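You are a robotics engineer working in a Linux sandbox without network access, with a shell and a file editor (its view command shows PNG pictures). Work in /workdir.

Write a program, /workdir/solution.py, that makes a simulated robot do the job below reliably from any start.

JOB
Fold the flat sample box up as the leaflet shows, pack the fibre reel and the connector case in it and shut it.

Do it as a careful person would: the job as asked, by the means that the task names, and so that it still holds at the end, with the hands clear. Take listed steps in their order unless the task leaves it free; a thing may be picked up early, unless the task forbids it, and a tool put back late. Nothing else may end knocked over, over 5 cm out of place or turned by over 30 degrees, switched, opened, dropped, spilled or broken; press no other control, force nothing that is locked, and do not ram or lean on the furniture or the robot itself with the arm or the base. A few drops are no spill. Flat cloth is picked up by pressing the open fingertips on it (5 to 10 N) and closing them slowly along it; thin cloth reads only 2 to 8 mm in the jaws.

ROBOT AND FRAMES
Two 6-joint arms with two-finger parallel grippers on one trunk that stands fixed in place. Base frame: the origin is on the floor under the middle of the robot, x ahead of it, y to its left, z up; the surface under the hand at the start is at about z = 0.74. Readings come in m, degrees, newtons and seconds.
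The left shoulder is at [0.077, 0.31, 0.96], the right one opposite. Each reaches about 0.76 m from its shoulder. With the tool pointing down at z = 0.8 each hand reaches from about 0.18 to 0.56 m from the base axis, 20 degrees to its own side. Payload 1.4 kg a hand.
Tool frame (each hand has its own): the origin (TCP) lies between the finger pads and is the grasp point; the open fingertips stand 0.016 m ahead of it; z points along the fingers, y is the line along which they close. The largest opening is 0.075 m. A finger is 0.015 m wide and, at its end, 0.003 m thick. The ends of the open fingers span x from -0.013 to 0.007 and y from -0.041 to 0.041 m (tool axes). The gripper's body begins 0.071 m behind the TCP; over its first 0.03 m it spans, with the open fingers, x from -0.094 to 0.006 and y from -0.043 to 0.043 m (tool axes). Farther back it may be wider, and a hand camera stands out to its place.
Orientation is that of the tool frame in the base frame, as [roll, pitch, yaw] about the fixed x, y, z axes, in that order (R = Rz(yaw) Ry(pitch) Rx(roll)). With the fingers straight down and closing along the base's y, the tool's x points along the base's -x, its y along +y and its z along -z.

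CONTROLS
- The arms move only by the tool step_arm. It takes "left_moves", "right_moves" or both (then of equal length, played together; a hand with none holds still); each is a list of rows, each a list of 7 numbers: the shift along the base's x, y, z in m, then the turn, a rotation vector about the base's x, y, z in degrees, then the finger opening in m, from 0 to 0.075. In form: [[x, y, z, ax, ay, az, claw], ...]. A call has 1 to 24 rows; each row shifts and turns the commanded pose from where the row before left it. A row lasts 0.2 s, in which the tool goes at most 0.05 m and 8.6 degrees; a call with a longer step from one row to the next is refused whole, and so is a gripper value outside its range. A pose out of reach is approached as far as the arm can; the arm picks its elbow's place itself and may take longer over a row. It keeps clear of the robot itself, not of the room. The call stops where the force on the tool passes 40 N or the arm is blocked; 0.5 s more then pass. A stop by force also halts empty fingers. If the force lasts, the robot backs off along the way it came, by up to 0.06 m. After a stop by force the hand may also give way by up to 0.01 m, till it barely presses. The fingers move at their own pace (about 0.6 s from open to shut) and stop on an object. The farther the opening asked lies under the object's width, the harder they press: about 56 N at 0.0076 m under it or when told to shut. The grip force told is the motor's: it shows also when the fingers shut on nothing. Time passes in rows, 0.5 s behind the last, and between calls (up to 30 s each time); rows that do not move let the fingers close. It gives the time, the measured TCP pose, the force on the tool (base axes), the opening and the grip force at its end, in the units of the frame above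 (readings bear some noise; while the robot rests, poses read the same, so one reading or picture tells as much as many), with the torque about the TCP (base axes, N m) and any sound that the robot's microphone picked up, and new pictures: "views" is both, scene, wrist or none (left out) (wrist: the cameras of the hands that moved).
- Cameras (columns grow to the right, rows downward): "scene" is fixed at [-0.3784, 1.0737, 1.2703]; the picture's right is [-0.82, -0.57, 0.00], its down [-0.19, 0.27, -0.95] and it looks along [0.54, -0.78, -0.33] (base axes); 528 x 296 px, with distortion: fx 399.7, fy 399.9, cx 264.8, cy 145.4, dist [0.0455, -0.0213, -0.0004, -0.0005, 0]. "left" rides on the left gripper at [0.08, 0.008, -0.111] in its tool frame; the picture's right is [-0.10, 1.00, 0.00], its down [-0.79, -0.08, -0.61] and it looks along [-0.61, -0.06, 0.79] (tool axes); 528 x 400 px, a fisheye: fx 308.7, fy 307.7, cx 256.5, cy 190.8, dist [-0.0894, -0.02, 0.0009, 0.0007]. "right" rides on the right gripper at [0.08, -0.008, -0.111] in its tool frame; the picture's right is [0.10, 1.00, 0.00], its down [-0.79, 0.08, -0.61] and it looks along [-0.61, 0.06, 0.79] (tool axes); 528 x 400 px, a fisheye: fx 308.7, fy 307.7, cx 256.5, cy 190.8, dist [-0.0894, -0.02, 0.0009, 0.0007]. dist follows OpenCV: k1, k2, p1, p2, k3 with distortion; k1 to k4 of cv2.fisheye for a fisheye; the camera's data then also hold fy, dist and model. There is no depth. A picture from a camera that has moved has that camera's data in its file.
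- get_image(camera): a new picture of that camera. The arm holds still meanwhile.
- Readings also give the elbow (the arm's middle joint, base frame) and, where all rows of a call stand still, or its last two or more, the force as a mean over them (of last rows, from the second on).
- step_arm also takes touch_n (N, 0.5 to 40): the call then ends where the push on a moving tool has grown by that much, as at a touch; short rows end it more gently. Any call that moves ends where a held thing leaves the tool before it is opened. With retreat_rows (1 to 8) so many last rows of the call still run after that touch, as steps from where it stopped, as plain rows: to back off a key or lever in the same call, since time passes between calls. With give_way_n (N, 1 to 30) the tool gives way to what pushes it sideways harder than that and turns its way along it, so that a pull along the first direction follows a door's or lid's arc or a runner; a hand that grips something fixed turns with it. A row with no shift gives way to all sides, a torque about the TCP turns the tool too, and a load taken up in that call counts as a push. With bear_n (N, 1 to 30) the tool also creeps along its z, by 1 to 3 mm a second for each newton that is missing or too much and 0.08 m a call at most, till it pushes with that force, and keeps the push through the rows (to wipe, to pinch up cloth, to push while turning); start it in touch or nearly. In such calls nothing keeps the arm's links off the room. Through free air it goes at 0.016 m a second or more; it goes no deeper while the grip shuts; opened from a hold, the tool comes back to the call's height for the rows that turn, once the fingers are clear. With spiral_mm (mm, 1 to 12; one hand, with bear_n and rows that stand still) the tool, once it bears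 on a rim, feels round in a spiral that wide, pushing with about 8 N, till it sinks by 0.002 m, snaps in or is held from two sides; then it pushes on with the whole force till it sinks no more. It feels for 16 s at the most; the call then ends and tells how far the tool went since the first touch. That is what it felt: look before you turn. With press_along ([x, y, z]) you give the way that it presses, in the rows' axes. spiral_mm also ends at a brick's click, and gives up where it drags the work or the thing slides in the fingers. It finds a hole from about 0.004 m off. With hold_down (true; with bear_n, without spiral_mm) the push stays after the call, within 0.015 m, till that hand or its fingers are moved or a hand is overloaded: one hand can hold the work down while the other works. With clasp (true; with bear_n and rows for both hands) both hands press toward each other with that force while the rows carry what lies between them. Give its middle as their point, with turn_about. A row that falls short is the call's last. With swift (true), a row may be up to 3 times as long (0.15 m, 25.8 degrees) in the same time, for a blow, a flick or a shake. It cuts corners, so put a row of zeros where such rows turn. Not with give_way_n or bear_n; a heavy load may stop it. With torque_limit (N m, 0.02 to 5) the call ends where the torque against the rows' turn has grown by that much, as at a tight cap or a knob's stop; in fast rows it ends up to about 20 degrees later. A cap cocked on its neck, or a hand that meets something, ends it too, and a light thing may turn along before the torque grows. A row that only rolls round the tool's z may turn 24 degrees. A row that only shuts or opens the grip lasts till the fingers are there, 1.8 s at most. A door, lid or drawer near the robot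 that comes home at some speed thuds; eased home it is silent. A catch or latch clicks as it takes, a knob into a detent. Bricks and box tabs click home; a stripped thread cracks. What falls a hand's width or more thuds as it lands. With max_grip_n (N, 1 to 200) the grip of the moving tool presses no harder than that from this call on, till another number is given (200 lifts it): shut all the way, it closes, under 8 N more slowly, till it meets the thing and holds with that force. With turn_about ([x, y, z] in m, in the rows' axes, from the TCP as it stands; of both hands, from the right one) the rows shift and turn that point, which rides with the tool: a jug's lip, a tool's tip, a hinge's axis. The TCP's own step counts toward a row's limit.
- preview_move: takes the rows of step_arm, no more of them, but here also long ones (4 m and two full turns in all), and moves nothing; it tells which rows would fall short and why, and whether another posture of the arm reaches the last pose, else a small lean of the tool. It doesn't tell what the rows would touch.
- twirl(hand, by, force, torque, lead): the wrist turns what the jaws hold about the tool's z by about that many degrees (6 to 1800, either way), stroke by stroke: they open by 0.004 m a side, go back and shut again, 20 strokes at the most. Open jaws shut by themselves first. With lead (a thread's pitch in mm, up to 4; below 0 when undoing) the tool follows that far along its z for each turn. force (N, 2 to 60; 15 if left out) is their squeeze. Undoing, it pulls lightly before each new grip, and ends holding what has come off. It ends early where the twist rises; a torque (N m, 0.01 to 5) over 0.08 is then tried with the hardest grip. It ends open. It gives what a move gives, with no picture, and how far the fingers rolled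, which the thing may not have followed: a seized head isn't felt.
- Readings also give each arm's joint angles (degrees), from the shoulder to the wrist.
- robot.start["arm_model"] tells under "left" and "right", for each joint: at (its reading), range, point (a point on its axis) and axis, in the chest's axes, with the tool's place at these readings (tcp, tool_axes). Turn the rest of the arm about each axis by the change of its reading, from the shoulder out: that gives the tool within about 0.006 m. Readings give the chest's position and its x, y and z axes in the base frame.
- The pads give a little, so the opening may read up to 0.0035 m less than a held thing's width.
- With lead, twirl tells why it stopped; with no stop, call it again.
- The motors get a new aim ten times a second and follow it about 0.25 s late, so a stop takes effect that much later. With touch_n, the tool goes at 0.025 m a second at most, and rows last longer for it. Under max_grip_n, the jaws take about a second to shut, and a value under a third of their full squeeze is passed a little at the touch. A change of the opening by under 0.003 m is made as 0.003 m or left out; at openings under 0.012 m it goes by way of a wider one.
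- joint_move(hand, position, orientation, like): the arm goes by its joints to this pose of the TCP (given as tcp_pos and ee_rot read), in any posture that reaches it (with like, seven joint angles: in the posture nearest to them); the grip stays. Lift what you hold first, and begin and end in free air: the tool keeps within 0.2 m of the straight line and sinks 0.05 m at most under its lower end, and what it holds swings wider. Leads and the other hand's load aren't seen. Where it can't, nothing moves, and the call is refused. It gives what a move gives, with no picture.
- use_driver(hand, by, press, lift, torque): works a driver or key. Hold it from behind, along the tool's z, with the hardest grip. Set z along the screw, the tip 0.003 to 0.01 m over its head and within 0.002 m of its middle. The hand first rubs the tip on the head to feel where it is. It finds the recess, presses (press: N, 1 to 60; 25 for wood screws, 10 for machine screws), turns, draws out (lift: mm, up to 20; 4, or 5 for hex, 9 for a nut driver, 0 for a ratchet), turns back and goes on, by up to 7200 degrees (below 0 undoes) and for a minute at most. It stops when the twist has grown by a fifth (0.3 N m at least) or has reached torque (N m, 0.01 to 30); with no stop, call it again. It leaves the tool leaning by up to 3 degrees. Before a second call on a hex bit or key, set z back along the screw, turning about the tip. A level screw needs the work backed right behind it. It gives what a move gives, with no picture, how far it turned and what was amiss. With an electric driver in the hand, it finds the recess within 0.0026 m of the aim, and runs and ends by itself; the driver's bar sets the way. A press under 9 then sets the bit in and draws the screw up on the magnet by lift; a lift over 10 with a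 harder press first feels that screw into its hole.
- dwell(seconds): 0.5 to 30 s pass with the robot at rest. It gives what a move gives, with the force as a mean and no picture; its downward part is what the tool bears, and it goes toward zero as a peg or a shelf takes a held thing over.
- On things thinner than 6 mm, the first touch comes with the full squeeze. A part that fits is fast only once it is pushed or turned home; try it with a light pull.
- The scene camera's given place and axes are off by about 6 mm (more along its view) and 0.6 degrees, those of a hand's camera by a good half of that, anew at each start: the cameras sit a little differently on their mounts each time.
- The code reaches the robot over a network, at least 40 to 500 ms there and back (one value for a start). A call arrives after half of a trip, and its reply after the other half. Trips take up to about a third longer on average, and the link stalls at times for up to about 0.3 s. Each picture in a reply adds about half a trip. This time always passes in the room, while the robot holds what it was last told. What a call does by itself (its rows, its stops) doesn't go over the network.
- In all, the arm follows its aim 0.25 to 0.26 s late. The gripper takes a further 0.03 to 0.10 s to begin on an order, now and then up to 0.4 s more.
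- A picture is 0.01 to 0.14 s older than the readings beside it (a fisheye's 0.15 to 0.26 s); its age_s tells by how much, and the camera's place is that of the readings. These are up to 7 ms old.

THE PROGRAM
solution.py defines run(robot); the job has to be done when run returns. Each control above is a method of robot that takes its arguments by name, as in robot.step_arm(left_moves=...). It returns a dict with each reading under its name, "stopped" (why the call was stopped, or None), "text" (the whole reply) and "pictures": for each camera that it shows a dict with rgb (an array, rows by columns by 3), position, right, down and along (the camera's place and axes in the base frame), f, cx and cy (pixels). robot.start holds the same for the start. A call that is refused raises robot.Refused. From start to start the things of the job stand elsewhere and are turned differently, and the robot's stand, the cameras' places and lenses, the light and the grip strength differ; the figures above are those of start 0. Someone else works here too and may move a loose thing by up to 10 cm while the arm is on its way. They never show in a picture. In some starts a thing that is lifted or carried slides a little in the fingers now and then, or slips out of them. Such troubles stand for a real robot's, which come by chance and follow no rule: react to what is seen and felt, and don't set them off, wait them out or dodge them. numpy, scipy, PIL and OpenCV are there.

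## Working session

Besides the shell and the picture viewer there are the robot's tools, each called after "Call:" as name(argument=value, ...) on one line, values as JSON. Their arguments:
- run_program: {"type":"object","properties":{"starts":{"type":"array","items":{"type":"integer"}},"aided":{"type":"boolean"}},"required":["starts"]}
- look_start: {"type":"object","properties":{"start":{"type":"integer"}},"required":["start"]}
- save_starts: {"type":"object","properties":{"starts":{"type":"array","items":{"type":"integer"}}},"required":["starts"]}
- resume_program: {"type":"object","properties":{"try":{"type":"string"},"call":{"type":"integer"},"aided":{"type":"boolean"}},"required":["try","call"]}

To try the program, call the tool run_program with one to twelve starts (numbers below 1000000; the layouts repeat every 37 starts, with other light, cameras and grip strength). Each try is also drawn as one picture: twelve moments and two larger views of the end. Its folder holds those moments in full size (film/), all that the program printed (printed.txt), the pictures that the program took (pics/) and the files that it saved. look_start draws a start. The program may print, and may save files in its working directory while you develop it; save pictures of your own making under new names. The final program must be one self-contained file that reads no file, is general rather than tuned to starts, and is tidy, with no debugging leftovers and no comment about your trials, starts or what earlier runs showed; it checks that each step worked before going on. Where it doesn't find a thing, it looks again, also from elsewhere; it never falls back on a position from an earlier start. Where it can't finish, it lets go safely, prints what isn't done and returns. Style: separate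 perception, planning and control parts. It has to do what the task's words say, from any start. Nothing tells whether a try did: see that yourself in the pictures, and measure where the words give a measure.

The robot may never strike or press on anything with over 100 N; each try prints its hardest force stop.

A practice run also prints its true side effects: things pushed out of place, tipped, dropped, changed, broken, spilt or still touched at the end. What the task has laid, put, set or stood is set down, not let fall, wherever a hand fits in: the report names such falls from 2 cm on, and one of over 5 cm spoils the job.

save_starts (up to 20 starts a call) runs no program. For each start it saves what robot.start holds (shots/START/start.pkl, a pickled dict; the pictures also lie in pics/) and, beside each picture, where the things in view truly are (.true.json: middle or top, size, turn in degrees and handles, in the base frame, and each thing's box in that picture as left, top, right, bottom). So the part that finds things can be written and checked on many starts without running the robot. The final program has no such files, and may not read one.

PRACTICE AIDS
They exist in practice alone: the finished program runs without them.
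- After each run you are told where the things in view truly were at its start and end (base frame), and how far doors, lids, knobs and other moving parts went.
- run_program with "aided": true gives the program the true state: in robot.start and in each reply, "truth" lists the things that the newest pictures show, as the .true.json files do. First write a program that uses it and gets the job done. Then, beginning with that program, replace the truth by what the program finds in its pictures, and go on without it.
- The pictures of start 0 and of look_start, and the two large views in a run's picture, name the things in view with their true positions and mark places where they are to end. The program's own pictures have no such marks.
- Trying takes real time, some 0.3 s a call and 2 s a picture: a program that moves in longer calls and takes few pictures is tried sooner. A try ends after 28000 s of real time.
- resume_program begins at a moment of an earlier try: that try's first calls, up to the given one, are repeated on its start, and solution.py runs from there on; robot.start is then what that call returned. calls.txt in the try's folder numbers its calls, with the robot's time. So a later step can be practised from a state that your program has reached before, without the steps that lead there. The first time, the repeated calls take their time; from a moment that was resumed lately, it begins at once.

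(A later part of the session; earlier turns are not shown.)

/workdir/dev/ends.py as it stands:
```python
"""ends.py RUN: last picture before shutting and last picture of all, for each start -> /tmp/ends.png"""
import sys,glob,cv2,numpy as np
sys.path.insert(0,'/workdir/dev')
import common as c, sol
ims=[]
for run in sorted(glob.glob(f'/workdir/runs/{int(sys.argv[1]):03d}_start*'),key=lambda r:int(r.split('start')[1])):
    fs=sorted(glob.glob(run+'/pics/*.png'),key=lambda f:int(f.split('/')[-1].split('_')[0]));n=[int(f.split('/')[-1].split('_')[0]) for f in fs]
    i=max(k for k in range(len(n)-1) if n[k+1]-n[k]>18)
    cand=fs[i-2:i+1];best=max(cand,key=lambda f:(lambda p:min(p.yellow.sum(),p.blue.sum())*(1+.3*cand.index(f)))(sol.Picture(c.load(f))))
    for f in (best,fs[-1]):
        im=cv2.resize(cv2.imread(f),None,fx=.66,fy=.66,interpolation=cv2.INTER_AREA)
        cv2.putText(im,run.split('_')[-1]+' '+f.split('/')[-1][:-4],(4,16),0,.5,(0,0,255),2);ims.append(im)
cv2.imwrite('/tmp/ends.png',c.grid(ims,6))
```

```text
truly, parts that move: flat sample box right lid wing turns from 90 (shut) to 0 (open) degrees: 0 at the start, 0 to 172 on the way, 97.5 at the end; flat sample box right side turns from 90 (shut) to 0 (open) degrees: 0 at the start, 0 to 159.7 on the way, 91.8 at the end; flat sample box lid flap turns from 90 (shut) to 0 (open) degrees: 0 at the start, 0 to 124.5 on the way, 86.4 at the end; flat sample box right back ear turns from 90 (shut) to 0 (open) degrees: 0 at the start, -75.6 to 170.9 on the way, 93.9 at the end; flat sample box right front ear turns from 90 (shut) to 0 (open) degrees: -0 at the start, -75.6 to 163 on the way, 89.6 at the end; flat sample box back wall turns from 90 (shut) to 0 (open) degrees: -0 at the start, -2.3 to 90.9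 on the way, 87.6 at the end; flat sample box lid turns from 90 (shut) to 0 (open) degrees: 0 at the start, 0 to 93.3 on the way, 93.3 at the end; flat sample box front wall turns from 90 (shut) to 0 (open) degrees: -0 at the start, -0.9 to 90.6 on the way, 89.3 at the end
The box is folded, packed and shut.

start 82: the program ran to its end; ended at 1758 s after 662 calls; force stops 0; side effects: none; picture: runs/100_start82/film.png
truly, at the start (base frame, m): flat sample box middle [0.47, 0.066, 0.741], turned 24.0 degrees; fibre reel middle [0.591, -0.227, 0.753], turned 53.0 degrees; flat sample box inside top [0.469, 0.068, 0.743], turned 24.0 degrees; connector case middle [0.377, -0.294, 0.752], turned 60.0 degrees; flat sample box left back ear middle [0.332, 0.112, 0.741], turned to 0.0 degrees (shut 90.0, open 0.0); flat sample box left lid wing middle [0.301, 0.204, 0.741], turned to 0.0 degrees (shut 90.0, open 0.0); flat sample box left side middle [0.371, 0.023, 0.741], turned to 0.0 degrees (shut 90.0, open 0.0); flat sample box back wall middle [0.43, 0.156, 0.741], turned to -0.0 degrees (shut 90.0, open 0.0); flat sample box lid middle [0.393, 0.241, 0.741], turned to 0.0 degrees (shut 90.0, open 0.0); flat sample box lid flap middle [0.357, 0.322, 0.741], turned to 0.0 degrees (shut 90.0, open 0.0); flat sample box left front ear middle [0.411, -0.069, 0.741], turned to -0.0 degrees (shut 90.0, open 0.0); flat sample box right back ear middle [0.529, 0.199, 0.741], turned to 0.0 degrees (shut 90.0, open 0.0); flat sample box right lid wing middle [0.481, 0.283, 0.741], turned to 0.0 degrees (shut 90.0, open 0.0); flat sample box front wall middle [0.509, -0.024, 0.741], turned to -0.0 degrees (shut 90.0, open 0.0); flat sample box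 right side middle [0.569, 0.11, 0.741], turned to 0.0 degrees (shut 90.0, open 0.0); flat sample box wall top middle [0.519, -0.047, 0.741], turned to -0.0 degrees (shut 90.0, open 0.0)
truly, at the end (base frame, m): flat sample box inside top [0.405, -0.039, 0.743], turned 21.0 degrees; flat sample box wall top middle [0.432, -0.109, 0.785], turned to 88.9 degrees (shut 90.0, open 0.0); flat sample box front wall middle [0.433, -0.112, 0.763], turned to 89.3 degrees (shut 90.0, open 0.0); flat sample box inner wall middle [0.431, -0.105, 0.763], turned to 90.1 degrees (shut 90.0, open 0.0); flat sample box lid flap middle [0.429, -0.101, 0.766], turned to 86.7 degrees (shut 90.0, open 0.0); flat sample box left side middle [0.325, -0.071, 0.763], turned to 91.6 degrees (shut 90.0, open 0.0); flat sample box left lid wing middle [0.329, -0.066, 0.768], turned to 94.9 degrees (shut 90.0, open 0.0); flat sample box lid middle [0.403, -0.034, 0.784], turned to 92.9 degrees (shut 90.0, open 0.0); flat sample box back wall middle [0.377, 0.032, 0.763], turned to 87.6 degrees (shut 90.0, open 0.0)
truly, parts that move: flat sample box left back ear turns from 90 (shut) to 0 (open) degrees: 0 at the start, -74.1 to 172 on the way, 94.5 at the end; flat sample box left lid wing turns from 90 (shut) to 0 (open) degrees: 0 at the start, 0 to 166.5 on the way, 94.9 at the end; flat sample box left side turns from 90 (shut) to 0 (open) degrees: 0 at the start, 0 to 159.3 on the way, 91.6 at the end; flat sample box back wall turns from 90 (shut) to 0 (open) degrees: -0 at the start, -4.2 to 90.8 on the way, 87.6 at the end; flat sample box lid turns from 90 (shut) to 0 (open) degrees: 0 at the start, 0 to 92.9 on the way, 92.9 at the end; flat sample box lid flap turns from 90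 (shut) to 0 (open) degrees: 0 at the start, 0 to 127.1 on the way, 86.7 at the end; flat sample box left front ear turns from 90 (shut) to 0 (open) degrees: -0 at the start, -70.8 to 167.1 on the way, 89.6 at the end; flat sample box right back ear turns from 90 (shut) to 0 (open) degrees: 0 at the start, -77.6 to 168.8 on the way, 94.3 at the end
The box is folded, packed and shut.

start 85: the program ran to its end; ended at 1882 s after 686 calls; force stops 0; side effects: none; picture: runs/100_start85/film.png
truly, at the start (base frame, m): flat sample box middle [0.418, 0.159, 0.741], turned 161.0 degrees; fibre reel middle [0.397, -0.221, 0.753], turned -33.0 degrees; flat sample box inside top [0.418, 0.158, 0.743], turned 161.0 degrees; connector case middle [0.546, -0.152, 0.752], turned -68.0 degrees; flat sample box lid flap middle [0.325, -0.104, 0.741], turned to 0.0 degrees (shut 90.0, open 0.0); flat sample box left lid wing middle [0.446, -0.056, 0.741], turned to 0.0 degrees (shut 90.0, open 0.0); flat sample box lid middle [0.355, -0.021, 0.741], turned to 0.0 degrees (shut 90.0, open 0.0); flat sample box right lid wing middle [0.261, 0.009, 0.741], turned to 0.0 degrees (shut 90.0, open 0.0); flat sample box right front ear middle [0.35, 0.29, 0.741], turned to -0.0 degrees (shut 90.0, open 0.0); flat sample box back wall middle [0.386, 0.067, 0.741], turned to -0.0 degrees (shut 90.0, open 0.0); flat sample box left back ear middle [0.488, 0.031, 0.741], turned to 0.0 degrees (shut 90.0, open 0.0); flat sample box right back ear middle [0.284, 0.103, 0.741], turned to 0.0 degrees (shut 90.0, open 0.0); flat sample box inner wall middle [0.468, 0.299, 0.741], turned to 0.0 degrees (shut 90.0, open 0.0); flat sample box wall top middle [0.46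, 0.276, 0.741], turned to -0.0 degrees (shut 90.0, open 0.0); flat sample box right side middle [0.317, 0.195, 0.741], turned to 0.0 degrees (shut 90.0, open 0.0); flat sample box front wall middle [0.451, 0.252, 0.741], turned to -0.0 degrees (shut 90.0, open 0.0)
truly, at the end (base frame, m): flat sample box middle [0.374, 0.06, 0.741], turned -180.0 degrees; fibre reel middle [0.373, 0.088, 0.756], turned 117.0 degrees; flat sample box inside top [0.374, 0.059, 0.743], turned -180.0 degrees; connector case middle [0.372, 0.019, 0.755], turned 0.0 degrees; flat sample box wall top middle [0.373, 0.134, 0.785], turned to 88.2 degrees (shut 90.0, open 0.0); flat sample box front wall middle [0.373, 0.137, 0.763], turned to 89.3 degrees (shut 90.0, open 0.0); flat sample box inner wall middle [0.373, 0.13, 0.764], turned to 90.8 degrees (shut 90.0, open 0.0); flat sample box lid flap middle [0.374, 0.126, 0.766], turned to 87.2 degrees (shut 90.0, open 0.0); flat sample box right side middle [0.288, 0.06, 0.763], turned to 91.7 degrees (shut 90.0, open 0.0); flat sample box right lid wing middle [0.294, 0.056, 0.768], turned to 97.8 degrees (shut 90.0, open 0.0); flat sample box lid middle [0.374, 0.054, 0.784], turned to 92.5 degrees (shut 90.0, open 0.0); flat sample box left lid wing middle [0.453, 0.057, 0.768], turned to 102.0 degrees (shut 90.0, open 0.0); flat sample box left side middle [0.46, 0.061, 0.763], turned to 91.2 degrees (shut 90.0, open 0.0); flat sample box back wall middle [0.375, -0.017, 0.763], turned to 87.9 degrees (shut 90.0, open 0.0); flat sample box right back ear middle [0.313, -0.01, 0.762], turned to 96.9 degrees (shut 90.0, open 0.0); flat sample box left back ear middle [0.437, -0.009, 0.762], turned to 96.5 degrees (shut 90.0, open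 0.0)
truly, parts that move: flat sample box lid flap turns from 90 (shut) to 0 (open) degrees: 0 at the start, 0 to 130.8 on the way, 87.2 at the end; flat sample box left lid wing turns from 90 (shut) to 0 (open) degrees: 0 at the start, 0 to 172 on the way, 102 at the end; flat sample box lid turns from 90 (shut) to 0 (open) degrees: 0 at the start, 0 to 92.5 on the way, 92.5 at the end; flat sample box right lid wing turns from 90 (shut) to 0 (open) degrees: 0 at the start, 0 to 170.7 on the way, 97.8 at the end; flat sample box right front ear turns from 90 (shut) to 0 (open) degrees: -0 at the start, -77.8 to 160.6 on the way, 89.6 at the end; flat sample box back wall turns from 90 (shut) to 0 (open) degrees: -0 at the start, -2.2 to 90.9 on the way, 87.9 at the end; flat sample box left back ear turns from 90 (shut) to 0 (open) degrees: 0 at the start, -78.2 to 168.7 on the way, 96.5 at the end; flat sample box right back ear turns from 90 (shut) to 0 (open) degrees: 0 at the start, -77.8 to 170 on the way, 96.9 at the end
The box is folded, packed and shut.

start 87: the program ran to its end; ended at 2111 s after 754 calls; force stops 1, the hardest at 40 N; side effects: none; picture: runs/100_start87/film.png
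truly, at the start (base frame, m): flat sample box middle [0.391, 0.144, 0.741], turned -164.0 degrees; fibre reel middle [0.428, -0.353, 0.753], turned -46.0 degrees; flat sample box inside top [0.392, 0.142, 0.743], turned -164.0 degrees; connector case middle [0.431, -0.236, 0.752], turned 172.0 degrees; flat sample box right side middle [0.287, 0.113, 0.741], turned to 0.0 degrees (shut 90.0, open 0.0); flat sample box right front ear middle [0.259, 0.209, 0.741], turned to -0.0 degrees (shut 90.0, open 0.0); flat sample box right back ear middle [0.315, 0.02, 0.741], turned to 0.0 degrees (shut 90.0, open 0.0); flat sample box front wall middle [0.364, 0.238, 0.741], turned to -0.0 degrees (shut 90.0, open 0.0); flat sample box wall top middle [0.357, 0.262, 0.741], turned to -0.0 degrees (shut 90.0, open 0.0); flat sample box back wall middle [0.419, 0.049, 0.741], turned to -0.0 degrees (shut 90.0, open 0.0); flat sample box inner wall middle [0.35, 0.285, 0.741], turned to 0.0 degrees (shut 90.0, open 0.0); flat sample box left side middle [0.495, 0.174, 0.741], turned to 0.0 degrees (shut 90.0, open 0.0); flat sample box left front ear middle [0.467, 0.27, 0.741], turned to -0.0 degrees (shut 90.0, open 0.0); flat sample box right lid wing middle [0.351, -0.07, 0.741], turned to 0.0 degrees (shut 90.0, open 0.0); flat sample box left back ear middle [0.522, 0.08, 0.741], turned to 0.0 degrees (shut 90.0, open 0.0); flat sample box lid middle [0.445, -0.04, 0.741], turned to 0.0 degrees (shut 90.0, open 0.0)
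truly, at the end (base frame, m): flat sample box middle [0.374, 0.05, 0.741], turned -180.0 degrees; fibre reel middle [0.374, 0.074, 0.756], turned -13.0 degrees; flat sample box inside top [0.374, 0.048, 0.743], turned -180.0 degrees; connector case middle [0.378, 0.022, 0.755], turned -170.0 degrees; flat sample box wall top middle [0.374, 0.123, 0.785], turned to 89.5 degrees (shut 90.0, open 0.0); flat sample box front wall middle [0.374, 0.126, 0.763], turned to 89.3 degrees (shut 90.0, open 0.0); flat sample box inner wall middle [0.374, 0.119, 0.763], turned to 89.6 degrees (shut 90.0, open 0.0); flat sample box lid flap middle [0.374, 0.115, 0.764], turned to 85.7 degrees (shut 90.0, open 0.0); flat sample box right side middle [0.289, 0.049, 0.763], turned to 91.7 degrees (shut 90.0, open 0.0); flat sample box right lid wing middle [0.295, 0.045, 0.767], turned to 98.5 degrees (shut 90.0, open 0.0); flat sample box lid middle [0.374, 0.043, 0.783], turned to 93.8 degrees (shut 90.0, open 0.0); flat sample box right back ear middle [0.313, -0.023, 0.762], turned to 92.1 degrees (shut 90.0, open 0.0); flat sample box back wall middle [0.375, -0.028, 0.763], turned to 87.3 degrees (shut 90.0, open 0.0); flat sample box left lid wing middle [0.454, 0.046, 0.767], turned to 99.0 degrees (shut 90.0, open 0.0); flat sample box left side middle [0.46, 0.05, 0.763], turned to 91.4 degrees (shut 90.0, open 0.0); flat sample box left back ear middle [0.436, -0.022, 0.762], turned to 91.8 degrees (shut 90.0, open 0.0)
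truly, parts that move: flat sample box right side turns from 90 (shut) to 0 (open) degrees: 0 at the start, 0 to 159.9 on the way, 91.7 at the end; flat sample box right front ear turns from 90 (shut) to 0 (open) degrees: -0 at the start, -76.2 to 159.6 on the way, 89.6 at the end; flat sample box right back ear turns from 90 (shut) to 0 (open) degrees: 0 at the start, -76.2 to 172 on the way, 92.1 at the end; flat sample box front wall turns from 90 (shut) to 0 (open) degrees: -0 at the start, -0.5 to 90.6 on the way, 89.3 at the end; flat sample box wall top turns from 90 (shut) to 0 (open) degrees: -0 at the start, -0 to 97 on the way, 89.5 at the end; flat sample box back wall turns from 90 (shut) to 0 (open) degrees: -0 at the start, -2.1 to 90.7 on the way, 87.3 at the end; flat sample box inner wall turns from 90 (shut) to 0 (open) degrees: 0 at the start, 0 to 100.4 on the way, 89.6 at the end; flat sample box left side turns from 90 (shut) to 0 (open) degrees: 0 at the start, 0 to 160.5 on the way, 91.4 at the end
The box is folded, packed and shut.

start 89: the program ran to its end; ended at 1826 s after 704 calls; force stops 0; side effects: none; picture: runs/100_start89/film.png
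truly, at the start (base frame, m): flat sample box middle [0.373, 0.234, 0.741], turned -33.0 degrees; fibre reel middle [0.236, -0.306, 0.753], turned -123.0 degrees; flat sample box inside top [0.374, 0.236, 0.743], turned -33.0 degrees; connector case middle [0.496, -0.283, 0.752], turned -178.0 degrees; flat sample box wall top middle [0.306, 0.13, 0.741], turned to -0.0 degrees (shut 90.0, open 0.0); flat sample box front wall middle [0.32, 0.151, 0.741], turned to -0.0 degrees (shut 90.0, open 0.0); flat sample box inner wall middle [0.293, 0.11, 0.741], turned to 0.0 degrees (shut 90.0, open 0.0); flat sample box left front ear middle [0.228, 0.208, 0.741], turned to -0.0 degrees (shut 90.0, open 0.0); flat sample box right front ear middle [0.41, 0.092, 0.741], turned to -0.0 degrees (shut 90.0, open 0.0); flat sample box left side middle [0.281, 0.292, 0.741], turned to 0.0 degrees (shut 90.0, open 0.0); flat sample box right side middle [0.464, 0.176, 0.741], turned to 0.0 degrees (shut 90.0, open 0.0); flat sample box back wall middle [0.425, 0.317, 0.741], turned to -0.0 degrees (shut 90.0, open 0.0); flat sample box left back ear middle [0.334, 0.375, 0.741], turned to 0.0 degrees (shut 90.0, open 0.0); flat sample box right back ear middle [0.516, 0.259, 0.741], turned to 0.0 degrees (shut 90.0, open 0.0); flat sample box lid middle [0.475, 0.396, 0.741], turned to 0.0 degrees (shut 90.0, open 0.0); flat sample box left lid wing middle [0.394, 0.451, 0.741], turned to 0.0 degrees (shut 90.0, open 0.0)
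truly, at the end (base frame, m): flat sample box inside top [0.401, -0.037, 0.743], turned 22.0 degrees; flat sample box wall top middle [0.429, -0.107, 0.785], turned to 89.9 degrees (shut 90.0, open 0.0); flat sample box front wall middle [0.43, -0.111, 0.763], turned to 89.3 degrees (shut 90.0, open 0.0); flat sample box inner wall middle [0.428, -0.104, 0.763], turned to 89.1 degrees (shut 90.0, open 0.0); flat sample box lid flap middle [0.426, -0.1, 0.767], turned to 86.7 degrees (shut 90.0, open 0.0); flat sample box left side middle [0.322, -0.071, 0.763], turned to 91.8 degrees (shut 90.0, open 0.0); flat sample box left lid wing middle [0.325, -0.065, 0.768], turned to 93.5 degrees (shut 90.0, open 0.0); flat sample box lid middle [0.4, -0.033, 0.784], turned to 92.8 degrees (shut 90.0, open 0.0); flat sample box back wall middle [0.374, 0.033, 0.763], turned to 87.4 degrees (shut 90.0, open 0.0); flat sample box right side middle [0.482, -0.007, 0.763], turned to 90.4 degrees (shut 90.0, open 0.0)
truly, parts that move: flat sample box wall top turns from 90 (shut) to 0 (open) degrees: -0 at the start, -0 to 97.3 on the way, 89.9 at the end; flat sample box front wall turns from 90 (shut) to 0 (open) degrees: -0 at the start, -1.3 to 90.8 on the way, 89.3 at the end; flat sample box inner wall turns from 90 (shut) to 0 (open) degrees: 0 at the start, 0 to 104.8 on the way, 89.1 at the end; flat sample box left front ear turns from 90 (shut) to 0 (open) degrees: -0 at the start, -76.2 to 157.8 on the way, 89.6 at the end; flat sample box right front ear turns from 90 (shut) to 0 (open) degrees: -0 at the start, -77 to 161.3 on the way, 89.6 at the end; flat sample box left side turns from 90 (shut) to 0 (open) degrees: 0 at the start, 0 to 159.9 on the way,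 91.8 at the end; flat sample box right side turns from 90 (shut) to 0 (open) degrees: 0 at the start, 0 to 160.2 on the way, 90.4 at the end; flat sample box back wall turns from 90 (shut) to 0 (open) degrees: -0 at the start, -2.8 to 90.8 on the way, 87.4 at the end
Trouble in looking round: the left hand has no free way.
The box is folded, packed and shut.

start 90: the program ran to its end; ended at 1786 s after 688 calls; force stops 1, the hardest at 40 N; side effects: none; picture: runs/100_start90/film.png
truly, at the start (base frame, m): flat sample box middle [0.409, 0.127, 0.741], turned 31.0 degrees; fibre reel middle [0.393, -0.105, 0.753], turned -154.0 degrees; flat sample box inside top [0.408, 0.128, 0.743], turned 31.0 degrees; connector case middle [0.344, -0.224, 0.752], turned 152.0 degrees; flat sample box left back ear middle [0.266, 0.155, 0.741], turned to 0.0 degrees (shut 90.0, open 0.0); flat sample box left side middle [0.316, 0.071, 0.741], turned to 0.0 degrees (shut 90.0, open 0.0); flat sample box back wall middle [0.359, 0.211, 0.741], turned to -0.0 degrees (shut 90.0, open 0.0); flat sample box left lid wing middle [0.225, 0.243, 0.741], turned to 0.0 degrees (shut 90.0, open 0.0); flat sample box lid middle [0.311, 0.291, 0.741], turned to -0.0 degrees (shut 90.0, open 0.0); flat sample box left front ear middle [0.367, -0.015, 0.741], turned to -0.0 degrees (shut 90.0, open 0.0); flat sample box front wall middle [0.459, 0.042, 0.741], turned to -0.0 degrees (shut 90.0, open 0.0); flat sample box right back ear middle [0.452, 0.266, 0.741], turned to 0.0 degrees (shut 90.0, open 0.0); flat sample box right side middle [0.502, 0.182, 0.741], turned to 0.0 degrees (shut 90.0, open 0.0); flat sample box wall top middle [0.472,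 0.021, 0.741], turned to -0.0 degrees (shut 90.0, open 0.0); flat sample box right lid wing middle [0.394, 0.344, 0.741], turned to 0.0 degrees (shut 90.0, open 0.0); flat sample box inner wall middle [0.484, 0.0, 0.741], turned to 0.0 degrees (shut 90.0, open 0.0)
truly, at the end (base frame, m): flat sample box wall top middle [0.425, -0.111, 0.785], turned to 90.4 degrees (shut 90.0, open 0.0); flat sample box front wall middle [0.427, -0.114, 0.763], turned to 89.3 degrees (shut 90.0, open 0.0); flat sample box inner wall middle [0.424, -0.107, 0.763], turned to 88.6 degrees (shut 90.0, open 0.0); flat sample box lid flap middle [0.422, -0.103, 0.767], turned to 86.7 degrees (shut 90.0, open 0.0); flat sample box left side middle [0.318, -0.075, 0.763], turned to 91.6 degrees (shut 90.0, open 0.0); flat sample box left lid wing middle [0.322, -0.069, 0.768], turned to 98.1 degrees (shut 90.0, open 0.0); flat sample box back wall middle [0.369, 0.029, 0.763], turned to 87.4 degrees (shut 90.0, open 0.0); flat sample box lid middle [0.395, -0.036, 0.784], turned to 92.8 degrees (shut 90.0, open 0.0)
truly, parts that move: flat sample box left back ear turns from 90 (shut) to 0 (open) degrees: 0 at the start, -75.4 to 168.6 on the way, 93.3 at the end; flat sample box left side turns from 90 (shut) to 0 (open) degrees: 0 at the start, -0.1 to 159.7 on the way, 91.6 at the end; flat sample box back wall turns from 90 (shut) to 0 (open) degrees: -0 at the start, -2.1 to 90.8 on the way, 87.4 at the end; flat sample box left lid wing turns from 90 (shut) to 0 (open) degrees: 0 at the start, -7 to 172 on the way, 98.1 at the end; flat sample box lid turns from 90 (shut) to 0 (open) degrees: -0 at the start, -0 to 92.8 on the way, 92.8 at the end; flat sample box left front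 ear turns from 90 (shut) to 0 (open) degrees: -0 at the start, -75.5 to 161.6 on the way, 89.6 at the end; flat sample box front wall turns from 90 (shut) to 0 (open) degrees: -0 at the start, -0 to 90.6 on the way, 89.3 at the end; flat sample box right back ear turns from 90 (shut) to 0 (open) degrees: 0 at the start, -77.6 to 170.7 on the way, 92.7 at the end
The box is folded, packed and shut.

start 91: the program ran to its end; ended at 1790 s after 696 calls; force stops 0; side effects: none; picture: runs/100_start91/film.png
truly, at the start (base frame, m): flat sample box middle [0.473, 0.126, 0.741], turned -21.0 degrees; fibre reel middle [0.356, -0.121, 0.753], turned -115.0 degrees; flat sample box inside top [0.474, 0.128, 0.743], turned -21.0 degrees; connector case middle [0.491, -0.219, 0.752], turned 72.0 degrees; flat sample box left side middle [0.372, 0.164, 0.741], turned to 0.0 degrees (shut 90.0, open 0.0); flat sample box left front ear middle [0.337, 0.071, 0.741], turned to -0.0 degrees (shut 90.0, open 0.0); flat sample box left back ear middle [0.407, 0.256, 0.741], turned to 0.0 degrees (shut 90.0, open 0.0); flat sample box front wall middle [0.439, 0.034, 0.741], turned to -0.0 degrees (shut 90.0, open 0.0); flat sample box back wall middle [0.508, 0.218, 0.741], turned to -0.0 degrees (shut 90.0, open 0.0); flat sample box inner wall middle [0.421, -0.012, 0.741], turned to 0.0 degrees (shut 90.0, open 0.0); flat sample box wall top middle [0.43, 0.011, 0.741], turned to -0.0 degrees (shut 90.0, open 0.0); flat sample box left lid wing middle [0.45, 0.343, 0.741], turned to 0.0 degrees (shut 90.0, open 0.0); flat sample box right side middle [0.575, 0.088, 0.741], turned to 0.0 degrees (shut 90.0, open 0.0); flat sample box lid middle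 [0.541, 0.305, 0.741], turned to 0.0 degrees (shut 90.0, open 0.0); flat sample box right front ear middle [0.539, -0.006, 0.741], turned to -0.0 degrees (shut 90.0, open 0.0); flat sample box right back ear middle [0.609, 0.18, 0.741], turned to 0.0 degrees (shut 90.0, open 0.0)
truly, at the end (base frame, m): flat sample box inside top [0.404, -0.044, 0.743], turned 20.0 degrees; flat sample box wall top middle [0.431, -0.114, 0.785], turned to 88.2 degrees (shut 90.0, open 0.0); flat sample box front wall middle [0.432, -0.117, 0.763], turned to 89.3 degrees (shut 90.0, open 0.0); flat sample box inner wall middle [0.429, -0.11, 0.764], turned to 90.9 degrees (shut 90.0, open 0.0); flat sample box lid flap middle [0.428, -0.106, 0.764], turned to 85.8 degrees (shut 90.0, open 0.0); flat sample box left side middle [0.324, -0.075, 0.763], turned to 91.7 degrees (shut 90.0, open 0.0); flat sample box left lid wing middle [0.329, -0.069, 0.767], turned to 98.6 degrees (shut 90.0, open 0.0); flat sample box lid middle [0.402, -0.039, 0.783], turned to 93.8 degrees (shut 90.0, open 0.0); flat sample box back wall middle [0.378, 0.028, 0.763], turned to 87.4 degrees (shut 90.0, open 0.0); flat sample box right lid wing middle [0.478, -0.013, 0.767], turned to 99.2 degrees (shut 90.0, open 0.0); flat sample box right side middle [0.485, -0.015, 0.763], turned to 91.6 degrees (shut 90.0, open 0.0)
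truly, parts that move: flat sample box left side turns from 90 (shut) to 0 (open) degrees: 0 at the start, 0 to 160.4 on the way, 91.7 at the end; flat sample box left front ear turns from 90 (shut) to 0 (open) degrees: -0 at the start, -78 to 161.2 on the way, 89.6 at the end; flat sample box left back ear turns from 90 (shut) to 0 (open) degrees: 0 at the start, -78 to 169.4 on the way, 92.5 at the end; flat sample box front wall turns from 90 (shut) to 0 (open) degrees: -0 at the start, -0.6 to 90.6 on the way, 89.3 at the end; flat sample box back wall turns from 90 (shut) to 0 (open) degrees: -0 at the start, -3.1 to 90.7 on the way, 87.4 at the end; flat sample box inner wall turns from 90 (shut) to 0 (open) degrees: 0 at the start, 0 to 109.6 on the way, 90.9 at the end; flat sample box wall top turns from 90 (shut) to 0 (open) degrees: -0 at the start, -0.1 to 97.4 on the way, 88.2 at the end; flat sample box left lid wing turns from 90 (shut) to 0 (open) degrees: 0 at the start, 0 to 172 on the way, 98.6 at the end
The box is folded, packed and shut.

start 94: the program ran to its end; ended at 1881 s after 715 calls; force stops 0; side effects: none; picture: runs/100_start94/film.png
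truly, at the start (base frame, m): flat sample box middle [0.448, 0.176, 0.741], turned 132.0 degrees; fibre reel middle [0.455, -0.154, 0.753], turned 177.0 degrees; flat sample box inside top [0.447, 0.175, 0.743], turned 132.0 degrees; connector case middle [0.574, -0.247, 0.752], turned -130.0 degrees; flat sample box right back ear middle [0.304, 0.191, 0.741], turned to 0.0 degrees (shut 90.0, open 0.0); flat sample box right side middle [0.376, 0.256, 0.741], turned to 0.0 degrees (shut 90.0, open 0.0); flat sample box back wall middle [0.375, 0.11, 0.741], turned to -0.0 degrees (shut 90.0, open 0.0); flat sample box right lid wing middle [0.238, 0.119, 0.741], turned to 0.0 degrees (shut 90.0, open 0.0); flat sample box right front ear middle [0.45, 0.324, 0.741], turned to -0.0 degrees (shut 90.0, open 0.0); flat sample box lid middle [0.306, 0.048, 0.741], turned to -0.0 degrees (shut 90.0, open 0.0); flat sample box front wall middle [0.521, 0.242, 0.741], turned to -0.0 degrees (shut 90.0, open 0.0); flat sample box wall top middle [0.54, 0.259, 0.741], turned to -0.0 degrees (shut 90.0, open 0.0); flat sample box left back ear middle [0.448, 0.031, 0.741], turned to 0.0 degrees (shut 90.0, open 0.0); flat sample box left side middle [0.521, 0.096, 0.741], turned to 0.0 degrees (shut 90.0, open 0.0); flat sample box inner wall middle [0.558, 0.275, 0.741], turned to 0.0 degrees (shut 90.0, open 0.0); flat sample box left lid wing middle [0.37, -0.027, 0.741], turned to 0.0 degrees (shut 90.0, open 0.0)
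truly, at the end (base frame, m): flat sample box middle [0.389, 0.057, 0.741], turned 179.0 degrees; fibre reel middle [0.357, 0.057, 0.756], turned -34.0 degrees; flat sample box inside top [0.389, 0.055, 0.743], turned 179.0 degrees; connector case middle [0.425, 0.055, 0.755], turned -91.0 degrees; flat sample box wall top middle [0.39, 0.13, 0.785], turned to 87.0 degrees (shut 90.0, open 0.0); flat sample box front wall middle [0.39, 0.134, 0.763], turned to 89.3 degrees (shut 90.0, open 0.0); flat sample box inner wall middle [0.39, 0.127, 0.764], turned to 92.0 degrees (shut 90.0, open 0.0); flat sample box lid flap middle [0.39, 0.122, 0.767], turned to 87.2 degrees (shut 90.0, open 0.0); flat sample box right side middle [0.303, 0.059, 0.763], turned to 91.8 degrees (shut 90.0, open 0.0); flat sample box right lid wing middle [0.309, 0.055, 0.768], turned to 98.2 degrees (shut 90.0, open 0.0); flat sample box lid middle [0.389, 0.05, 0.784], turned to 92.4 degrees (shut 90.0, open 0.0); flat sample box left lid wing middle [0.468, 0.052, 0.768], turned to 98.5 degrees (shut 90.0, open 0.0); flat sample box left side middle [0.475, 0.055, 0.763], turned to 90.6 degrees (shut 90.0, open 0.0); flat sample box back wall middle [0.387, -0.02, 0.763], turned to 87.8 degrees (shut 90.0, open 0.0); flat sample box right back ear middle [0.326, -0.012, 0.762], turned to 96.5 degrees (shut 90.0, open 0.0); flat sample box left back ear middle [0.449, -0.015, 0.763], turned to 95.6 degrees (shut 90.0, open 0.0)
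truly, parts that move: flat sample box right back ear turns from 90 (shut) to 0 (open) degrees: 0 at the start, -75.6 to 171 on the way, 96.5 at the end; flat sample box right side turns from 90 (shut) to 0 (open) degrees: 0 at the start, 0 to 159.7 on the way, 91.8 at the end; flat sample box back wall turns from 90 (shut) to 0 (open) degrees: -0 at the start, -2.2 to 91 on the way, 87.8 at the end; flat sample box right lid wing turns from 90 (shut) to 0 (open) degrees: 0 at the start, 0 to 172 on the way, 98.2 at the end; flat sample box right front ear turns from 90 (shut) to 0 (open) degrees: -0 at the start, -75.6 to 158.1 on the way, 89.6 at the end; flat sample box lid turns from 90 (shut) to 0 (open) degrees: -0 at the start, -0 to 92.4 on the way, 92.4 at the end; flat sample box front wall turns from 90 (shut) to 0 (open) degrees: -0 at the start, -0.3 to 90.7 on the way, 89.3 at the end; flat sample box wall top turns from 90 (shut) to 0 (open) degrees: -0 at the start, -0.1 to 98.2 on the way, 87 at the end
The box is folded, packed and shut.

start 96: the program ran to its end; ended at 1611 s after 628 calls; force stops 0; side effects: none; picture: runs/100_start96/film.png
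truly, at the start (base frame, m): flat sample box middle [0.478, 0.09, 0.741], turned 3.0 degrees; fibre reel middle [0.488, -0.15, 0.753], turned -32.0 degrees; flat sample box inside top [0.478, 0.092, 0.743], turned 3.0 degrees; connector case middle [0.416, -0.366, 0.752], turned -14.0 degrees; flat sample box left front ear middle [0.375, -0.016, 0.741], turned to -0.0 degrees (shut 90.0, open 0.0); flat sample box inner wall middle [0.485, -0.057, 0.741], turned to 0.0 degrees (shut 90.0, open 0.0); flat sample box wall top middle [0.484, -0.033, 0.741], turned to -0.0 degrees (shut 90.0, open 0.0); flat sample box front wall middle [0.483, -0.008, 0.741], turned to -0.0 degrees (shut 90.0, open 0.0); flat sample box left lid wing middle [0.369, 0.279, 0.741], turned to 0.0 degrees (shut 90.0, open 0.0); flat sample box lid flap middle [0.463, 0.37, 0.741], turned to 0.0 degrees (shut 90.0, open 0.0); flat sample box left side middle [0.37, 0.085, 0.741], turned to 0.0 degrees (shut 90.0, open 0.0); flat sample box right front ear middle [0.591, -0.004, 0.741], turned to -0.0 degrees (shut 90.0, open 0.0); flat sample box lid middle [0.468, 0.281, 0.741], turned to 0.0 degrees (shut 90.0, open 0.0); flat sample box left back ear middle [0.365, 0.182, 0.741], turned to 0.0 degrees (shut 90.0, open 0.0); flat sample box right side middle [0.586, 0.096, 0.741], turned to 0.0 degrees (shut 90.0, open 0.0); flat sample box back wall middle [0.473, 0.188, 0.741], turned to -0.0 degrees (shut 90.0, open 0.0)
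truly, at the end (base frame, m): flat sample box inside top [0.408, -0.043, 0.743], turned 21.0 degrees; flat sample box wall top middle [0.435, -0.114, 0.785], turned to 88.0 degrees (shut 90.0, open 0.0); flat sample box front wall middle [0.436, -0.117, 0.763], turned to 89.3 degrees (shut 90.0, open 0.0); flat sample box inner wall middle [0.434, -0.11, 0.764], turned to 91.1 degrees (shut 90.0, open 0.0); flat sample box left side middle [0.328, -0.076, 0.763], turned to 91.3 degrees (shut 90.0, open 0.0); flat sample box left lid wing middle [0.333, -0.069, 0.766], turned to 97.5 degrees (shut 90.0, open 0.0); flat sample box lid middle [0.406, -0.039, 0.782], turned to 94.1 degrees (shut 90.0, open 0.0); flat sample box back wall middle [0.381, 0.027, 0.763], turned to 87.9 degrees (shut 90.0, open 0.0)
truly, parts that move: flat sample box left front ear turns from 90 (shut) to 0 (open) degrees: -0 at the start, -76.9 to 165.3 on the way, 89.6 at the end; flat sample box inner wall turns from 90 (shut) to 0 (open) degrees: 0 at the start, 0 to 109.3 on the way, 91.1 at the end; flat sample box wall top turns from 90 (shut) to 0 (open) degrees: -0 at the start, -0.1 to 97.3 on the way, 88 at the end; flat sample box front wall turns from 90 (shut) to 0 (open) degrees: -0 at the start, -0.5 to 90.6 on the way, 89.3 at the end; flat sample box left lid wing turns from 90 (shut) to 0 (open) degrees: 0 at the start, 0 to 172 on the way, 97.5 at the end; flat sample box lid flap turns from 90 (shut) to 0 (open) degrees: 0 at the start, 0 to 126.5 on the way, 85.6 at the end; flat sample box left side turns from 90 (shut) to 0 (open) degrees: 0 at the start, 0 to 160.1 on the way, 91.3 at the end; flat sample box right front ear turns from 90 (shut) to 0 (open) degrees: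 -0 at the start, -76.8 to 165.8 on the way, 89.6 at the end
The box is folded, packed and shut.

start 97: the program ran to its end; ended at 1644 s after 658 calls; force stops 0; side effects: none; picture: runs/100_start97/film.png
truly, at the start (base frame, m): flat sample box middle [0.432, 0.203, 0.741], turned 8.0 degrees; fibre reel middle [0.351, -0.161, 0.753], turned -125.0 degrees; flat sample box inside top [0.432, 0.205, 0.743], turned 8.0 degrees; connector case middle [0.518, -0.162, 0.752], turned 74.0 degrees; flat sample box left side middle [0.325, 0.189, 0.741], turned to 0.0 degrees (shut 90.0, open 0.0); flat sample box left back ear middle [0.312, 0.286, 0.741], turned to 0.0 degrees (shut 90.0, open 0.0); flat sample box back wall middle [0.419, 0.301, 0.741], turned to -0.0 degrees (shut 90.0, open 0.0); flat sample box left lid wing middle [0.309, 0.383, 0.741], turned to 0.0 degrees (shut 90.0, open 0.0); flat sample box left front ear middle [0.338, 0.089, 0.741], turned to -0.0 degrees (shut 90.0, open 0.0); flat sample box lid middle [0.407, 0.393, 0.741], turned to 0.0 degrees (shut 90.0, open 0.0); flat sample box front wall middle [0.445, 0.106, 0.741], turned to -0.0 degrees (shut 90.0, open 0.0); flat sample box wall top middle [0.448, 0.081, 0.741], turned to -0.0 degrees (shut 90.0, open 0.0); flat sample box right side middle [0.539, 0.217, 0.741], turned to 0.0 degrees (shut 90.0, open 0.0); flat sample box right back ear middle [0.526, 0.314, 0.741], turned to 0.0 degrees (shut 90.0, open 0.0); flat sample box inner wall middle [0.452, 0.057, 0.741], turned to 0.0 degrees (shut 90.0, open 0.0); flat sample box right lid wing middle [0.504, 0.408, 0.741], turned to 0.0 degrees (shut 90.0, open 0.0)
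truly, at the end (base frame, m): flat sample box inside top [0.396, -0.037, 0.743], turned 22.0 degrees; flat sample box wall top middle [0.424, -0.107, 0.785], turned to 87.2 degrees (shut 90.0, open 0.0); flat sample box front wall middle [0.425, -0.11, 0.763], turned to 89.3 degrees (shut 90.0, open 0.0); flat sample box inner wall middle [0.422, -0.103, 0.764], turned to 91.8 degrees (shut 90.0, open 0.0); flat sample box lid flap middle [0.421, -0.099, 0.766], turned to 86.5 degrees (shut 90.0, open 0.0); flat sample box left side middle [0.316, -0.07, 0.763], turned to 91.0 degrees (shut 90.0, open 0.0); flat sample box left lid wing middle [0.321, -0.064, 0.768], turned to 97.6 degrees (shut 90.0, open 0.0); flat sample box lid middle [0.394, -0.032, 0.784], turned to 93.1 degrees (shut 90.0, open 0.0); flat sample box back wall middle [0.368, 0.034, 0.763], turned to 87.4 degrees (shut 90.0, open 0.0)
truly, parts that move: flat sample box left side turns from 90 (shut) to 0 (open) degrees: 0 at the start, 0 to 159.7 on the way, 91 at the end; flat sample box left back ear turns from 90 (shut) to 0 (open) degrees: 0 at the start, -75.4 to 172 on the way, 92.9 at the end; flat sample box back wall turns from 90 (shut) to 0 (open) degrees: -0 at the start, -3.8 to 90.8 on the way, 87.4 at the end; flat sample box left lid wing turns from 90 (shut) to 0 (open) degrees: 0 at the start, 0 to 172 on the way, 97.6 at the end; flat sample box left front ear turns from 90 (shut) to 0 (open) degrees: -0 at the start, -75.4 to 159.1 on the way, 89.6 at the end; flat sample box lid turns from 90 (shut) to 0 (open) degrees: 0 at the start, 0 to 93.1 on the way, 93.1 at the end; flat sample box front wall turns from 90 (shut) to 0 (open) degrees: -0 at the start, -0 to 90.6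 on the way, 89.3 at the end; flat sample box wall top turns from 90 (shut) to 0 (open) degrees: -0 at the start, -0 to 97.4 on the way, 87.2 at the end
The box is folded, packed and shut.
```

```bash
cd /workdir; cp solution.py old/bk/solution_100.py; python3 dev/ends.py 100
```

```text
(no output)
```

View /tmp/ends.png

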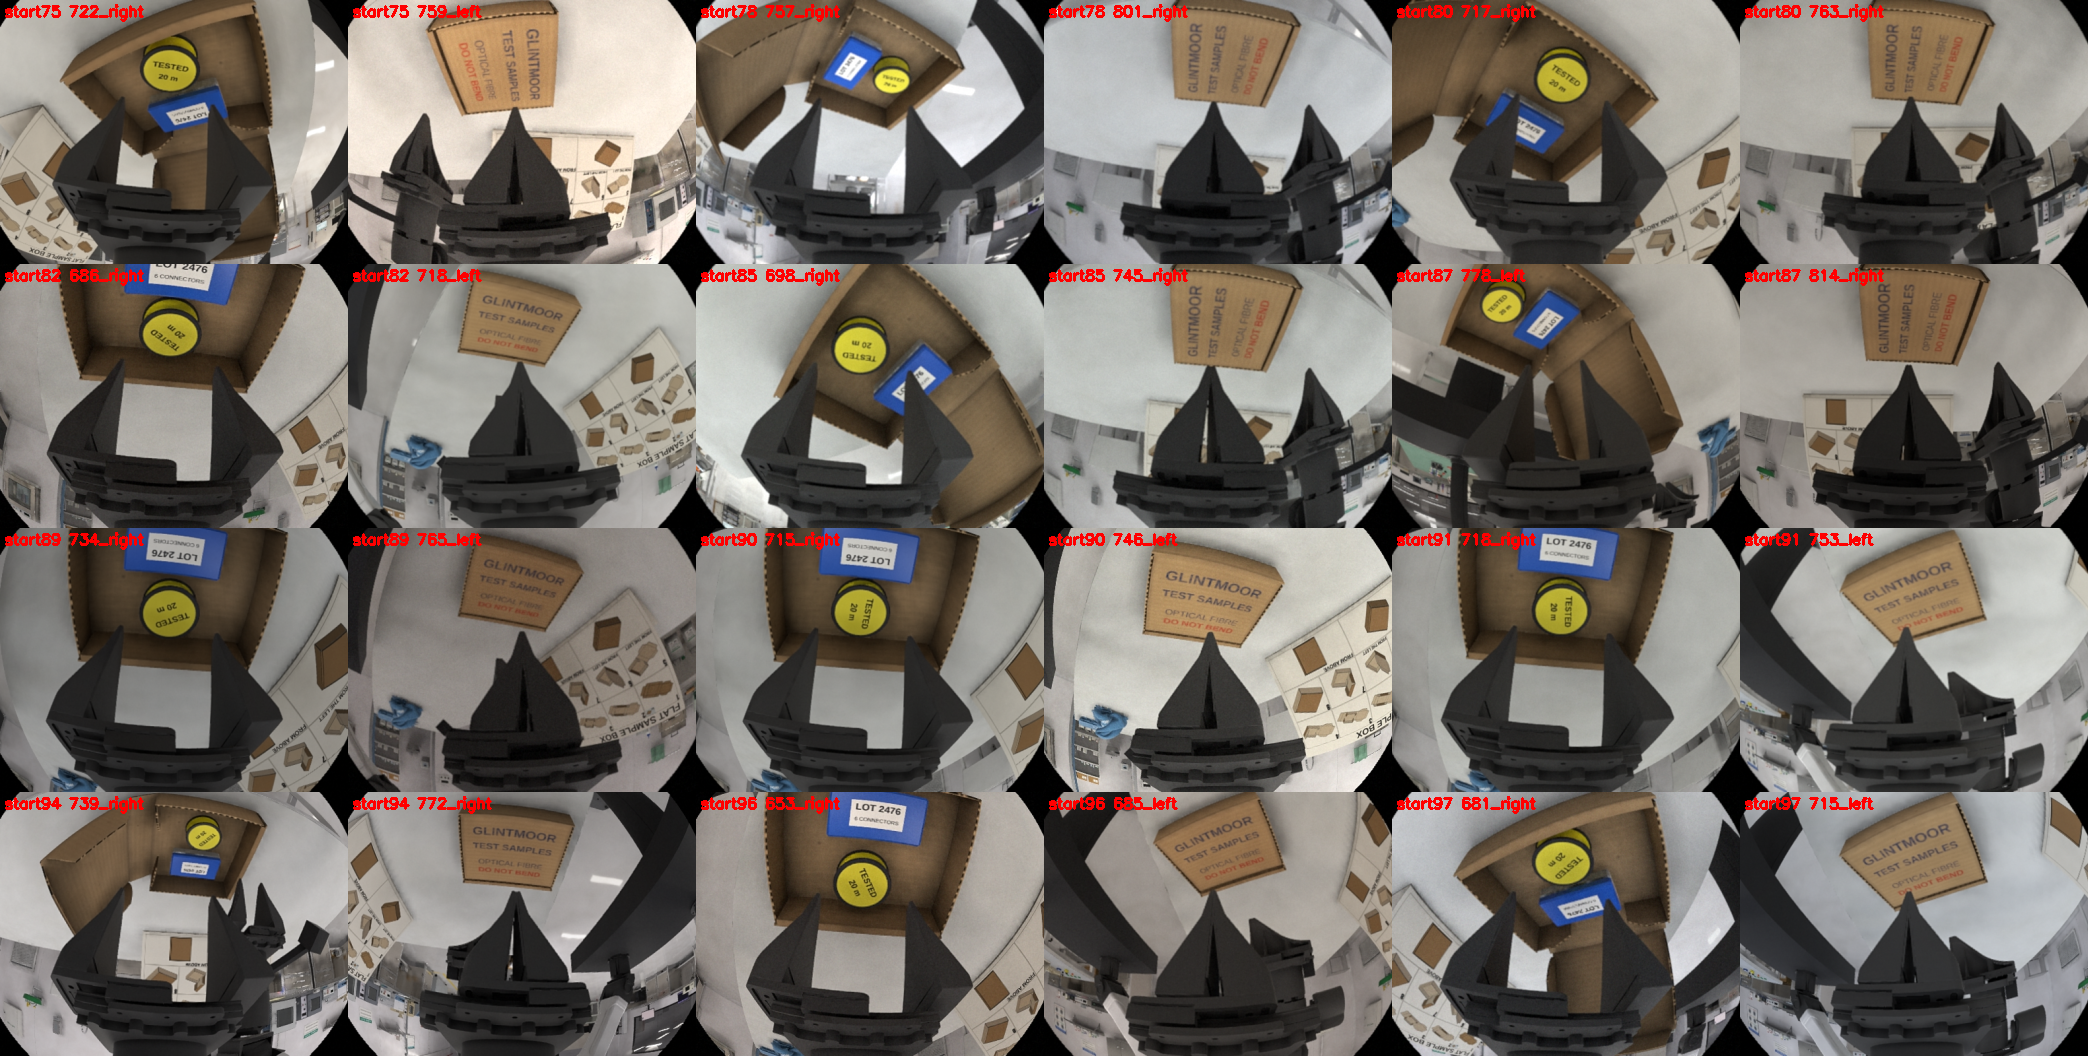

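```bash
cd /workdir; cmp solution.py final/solution.py && echo same
```

```text
same
```

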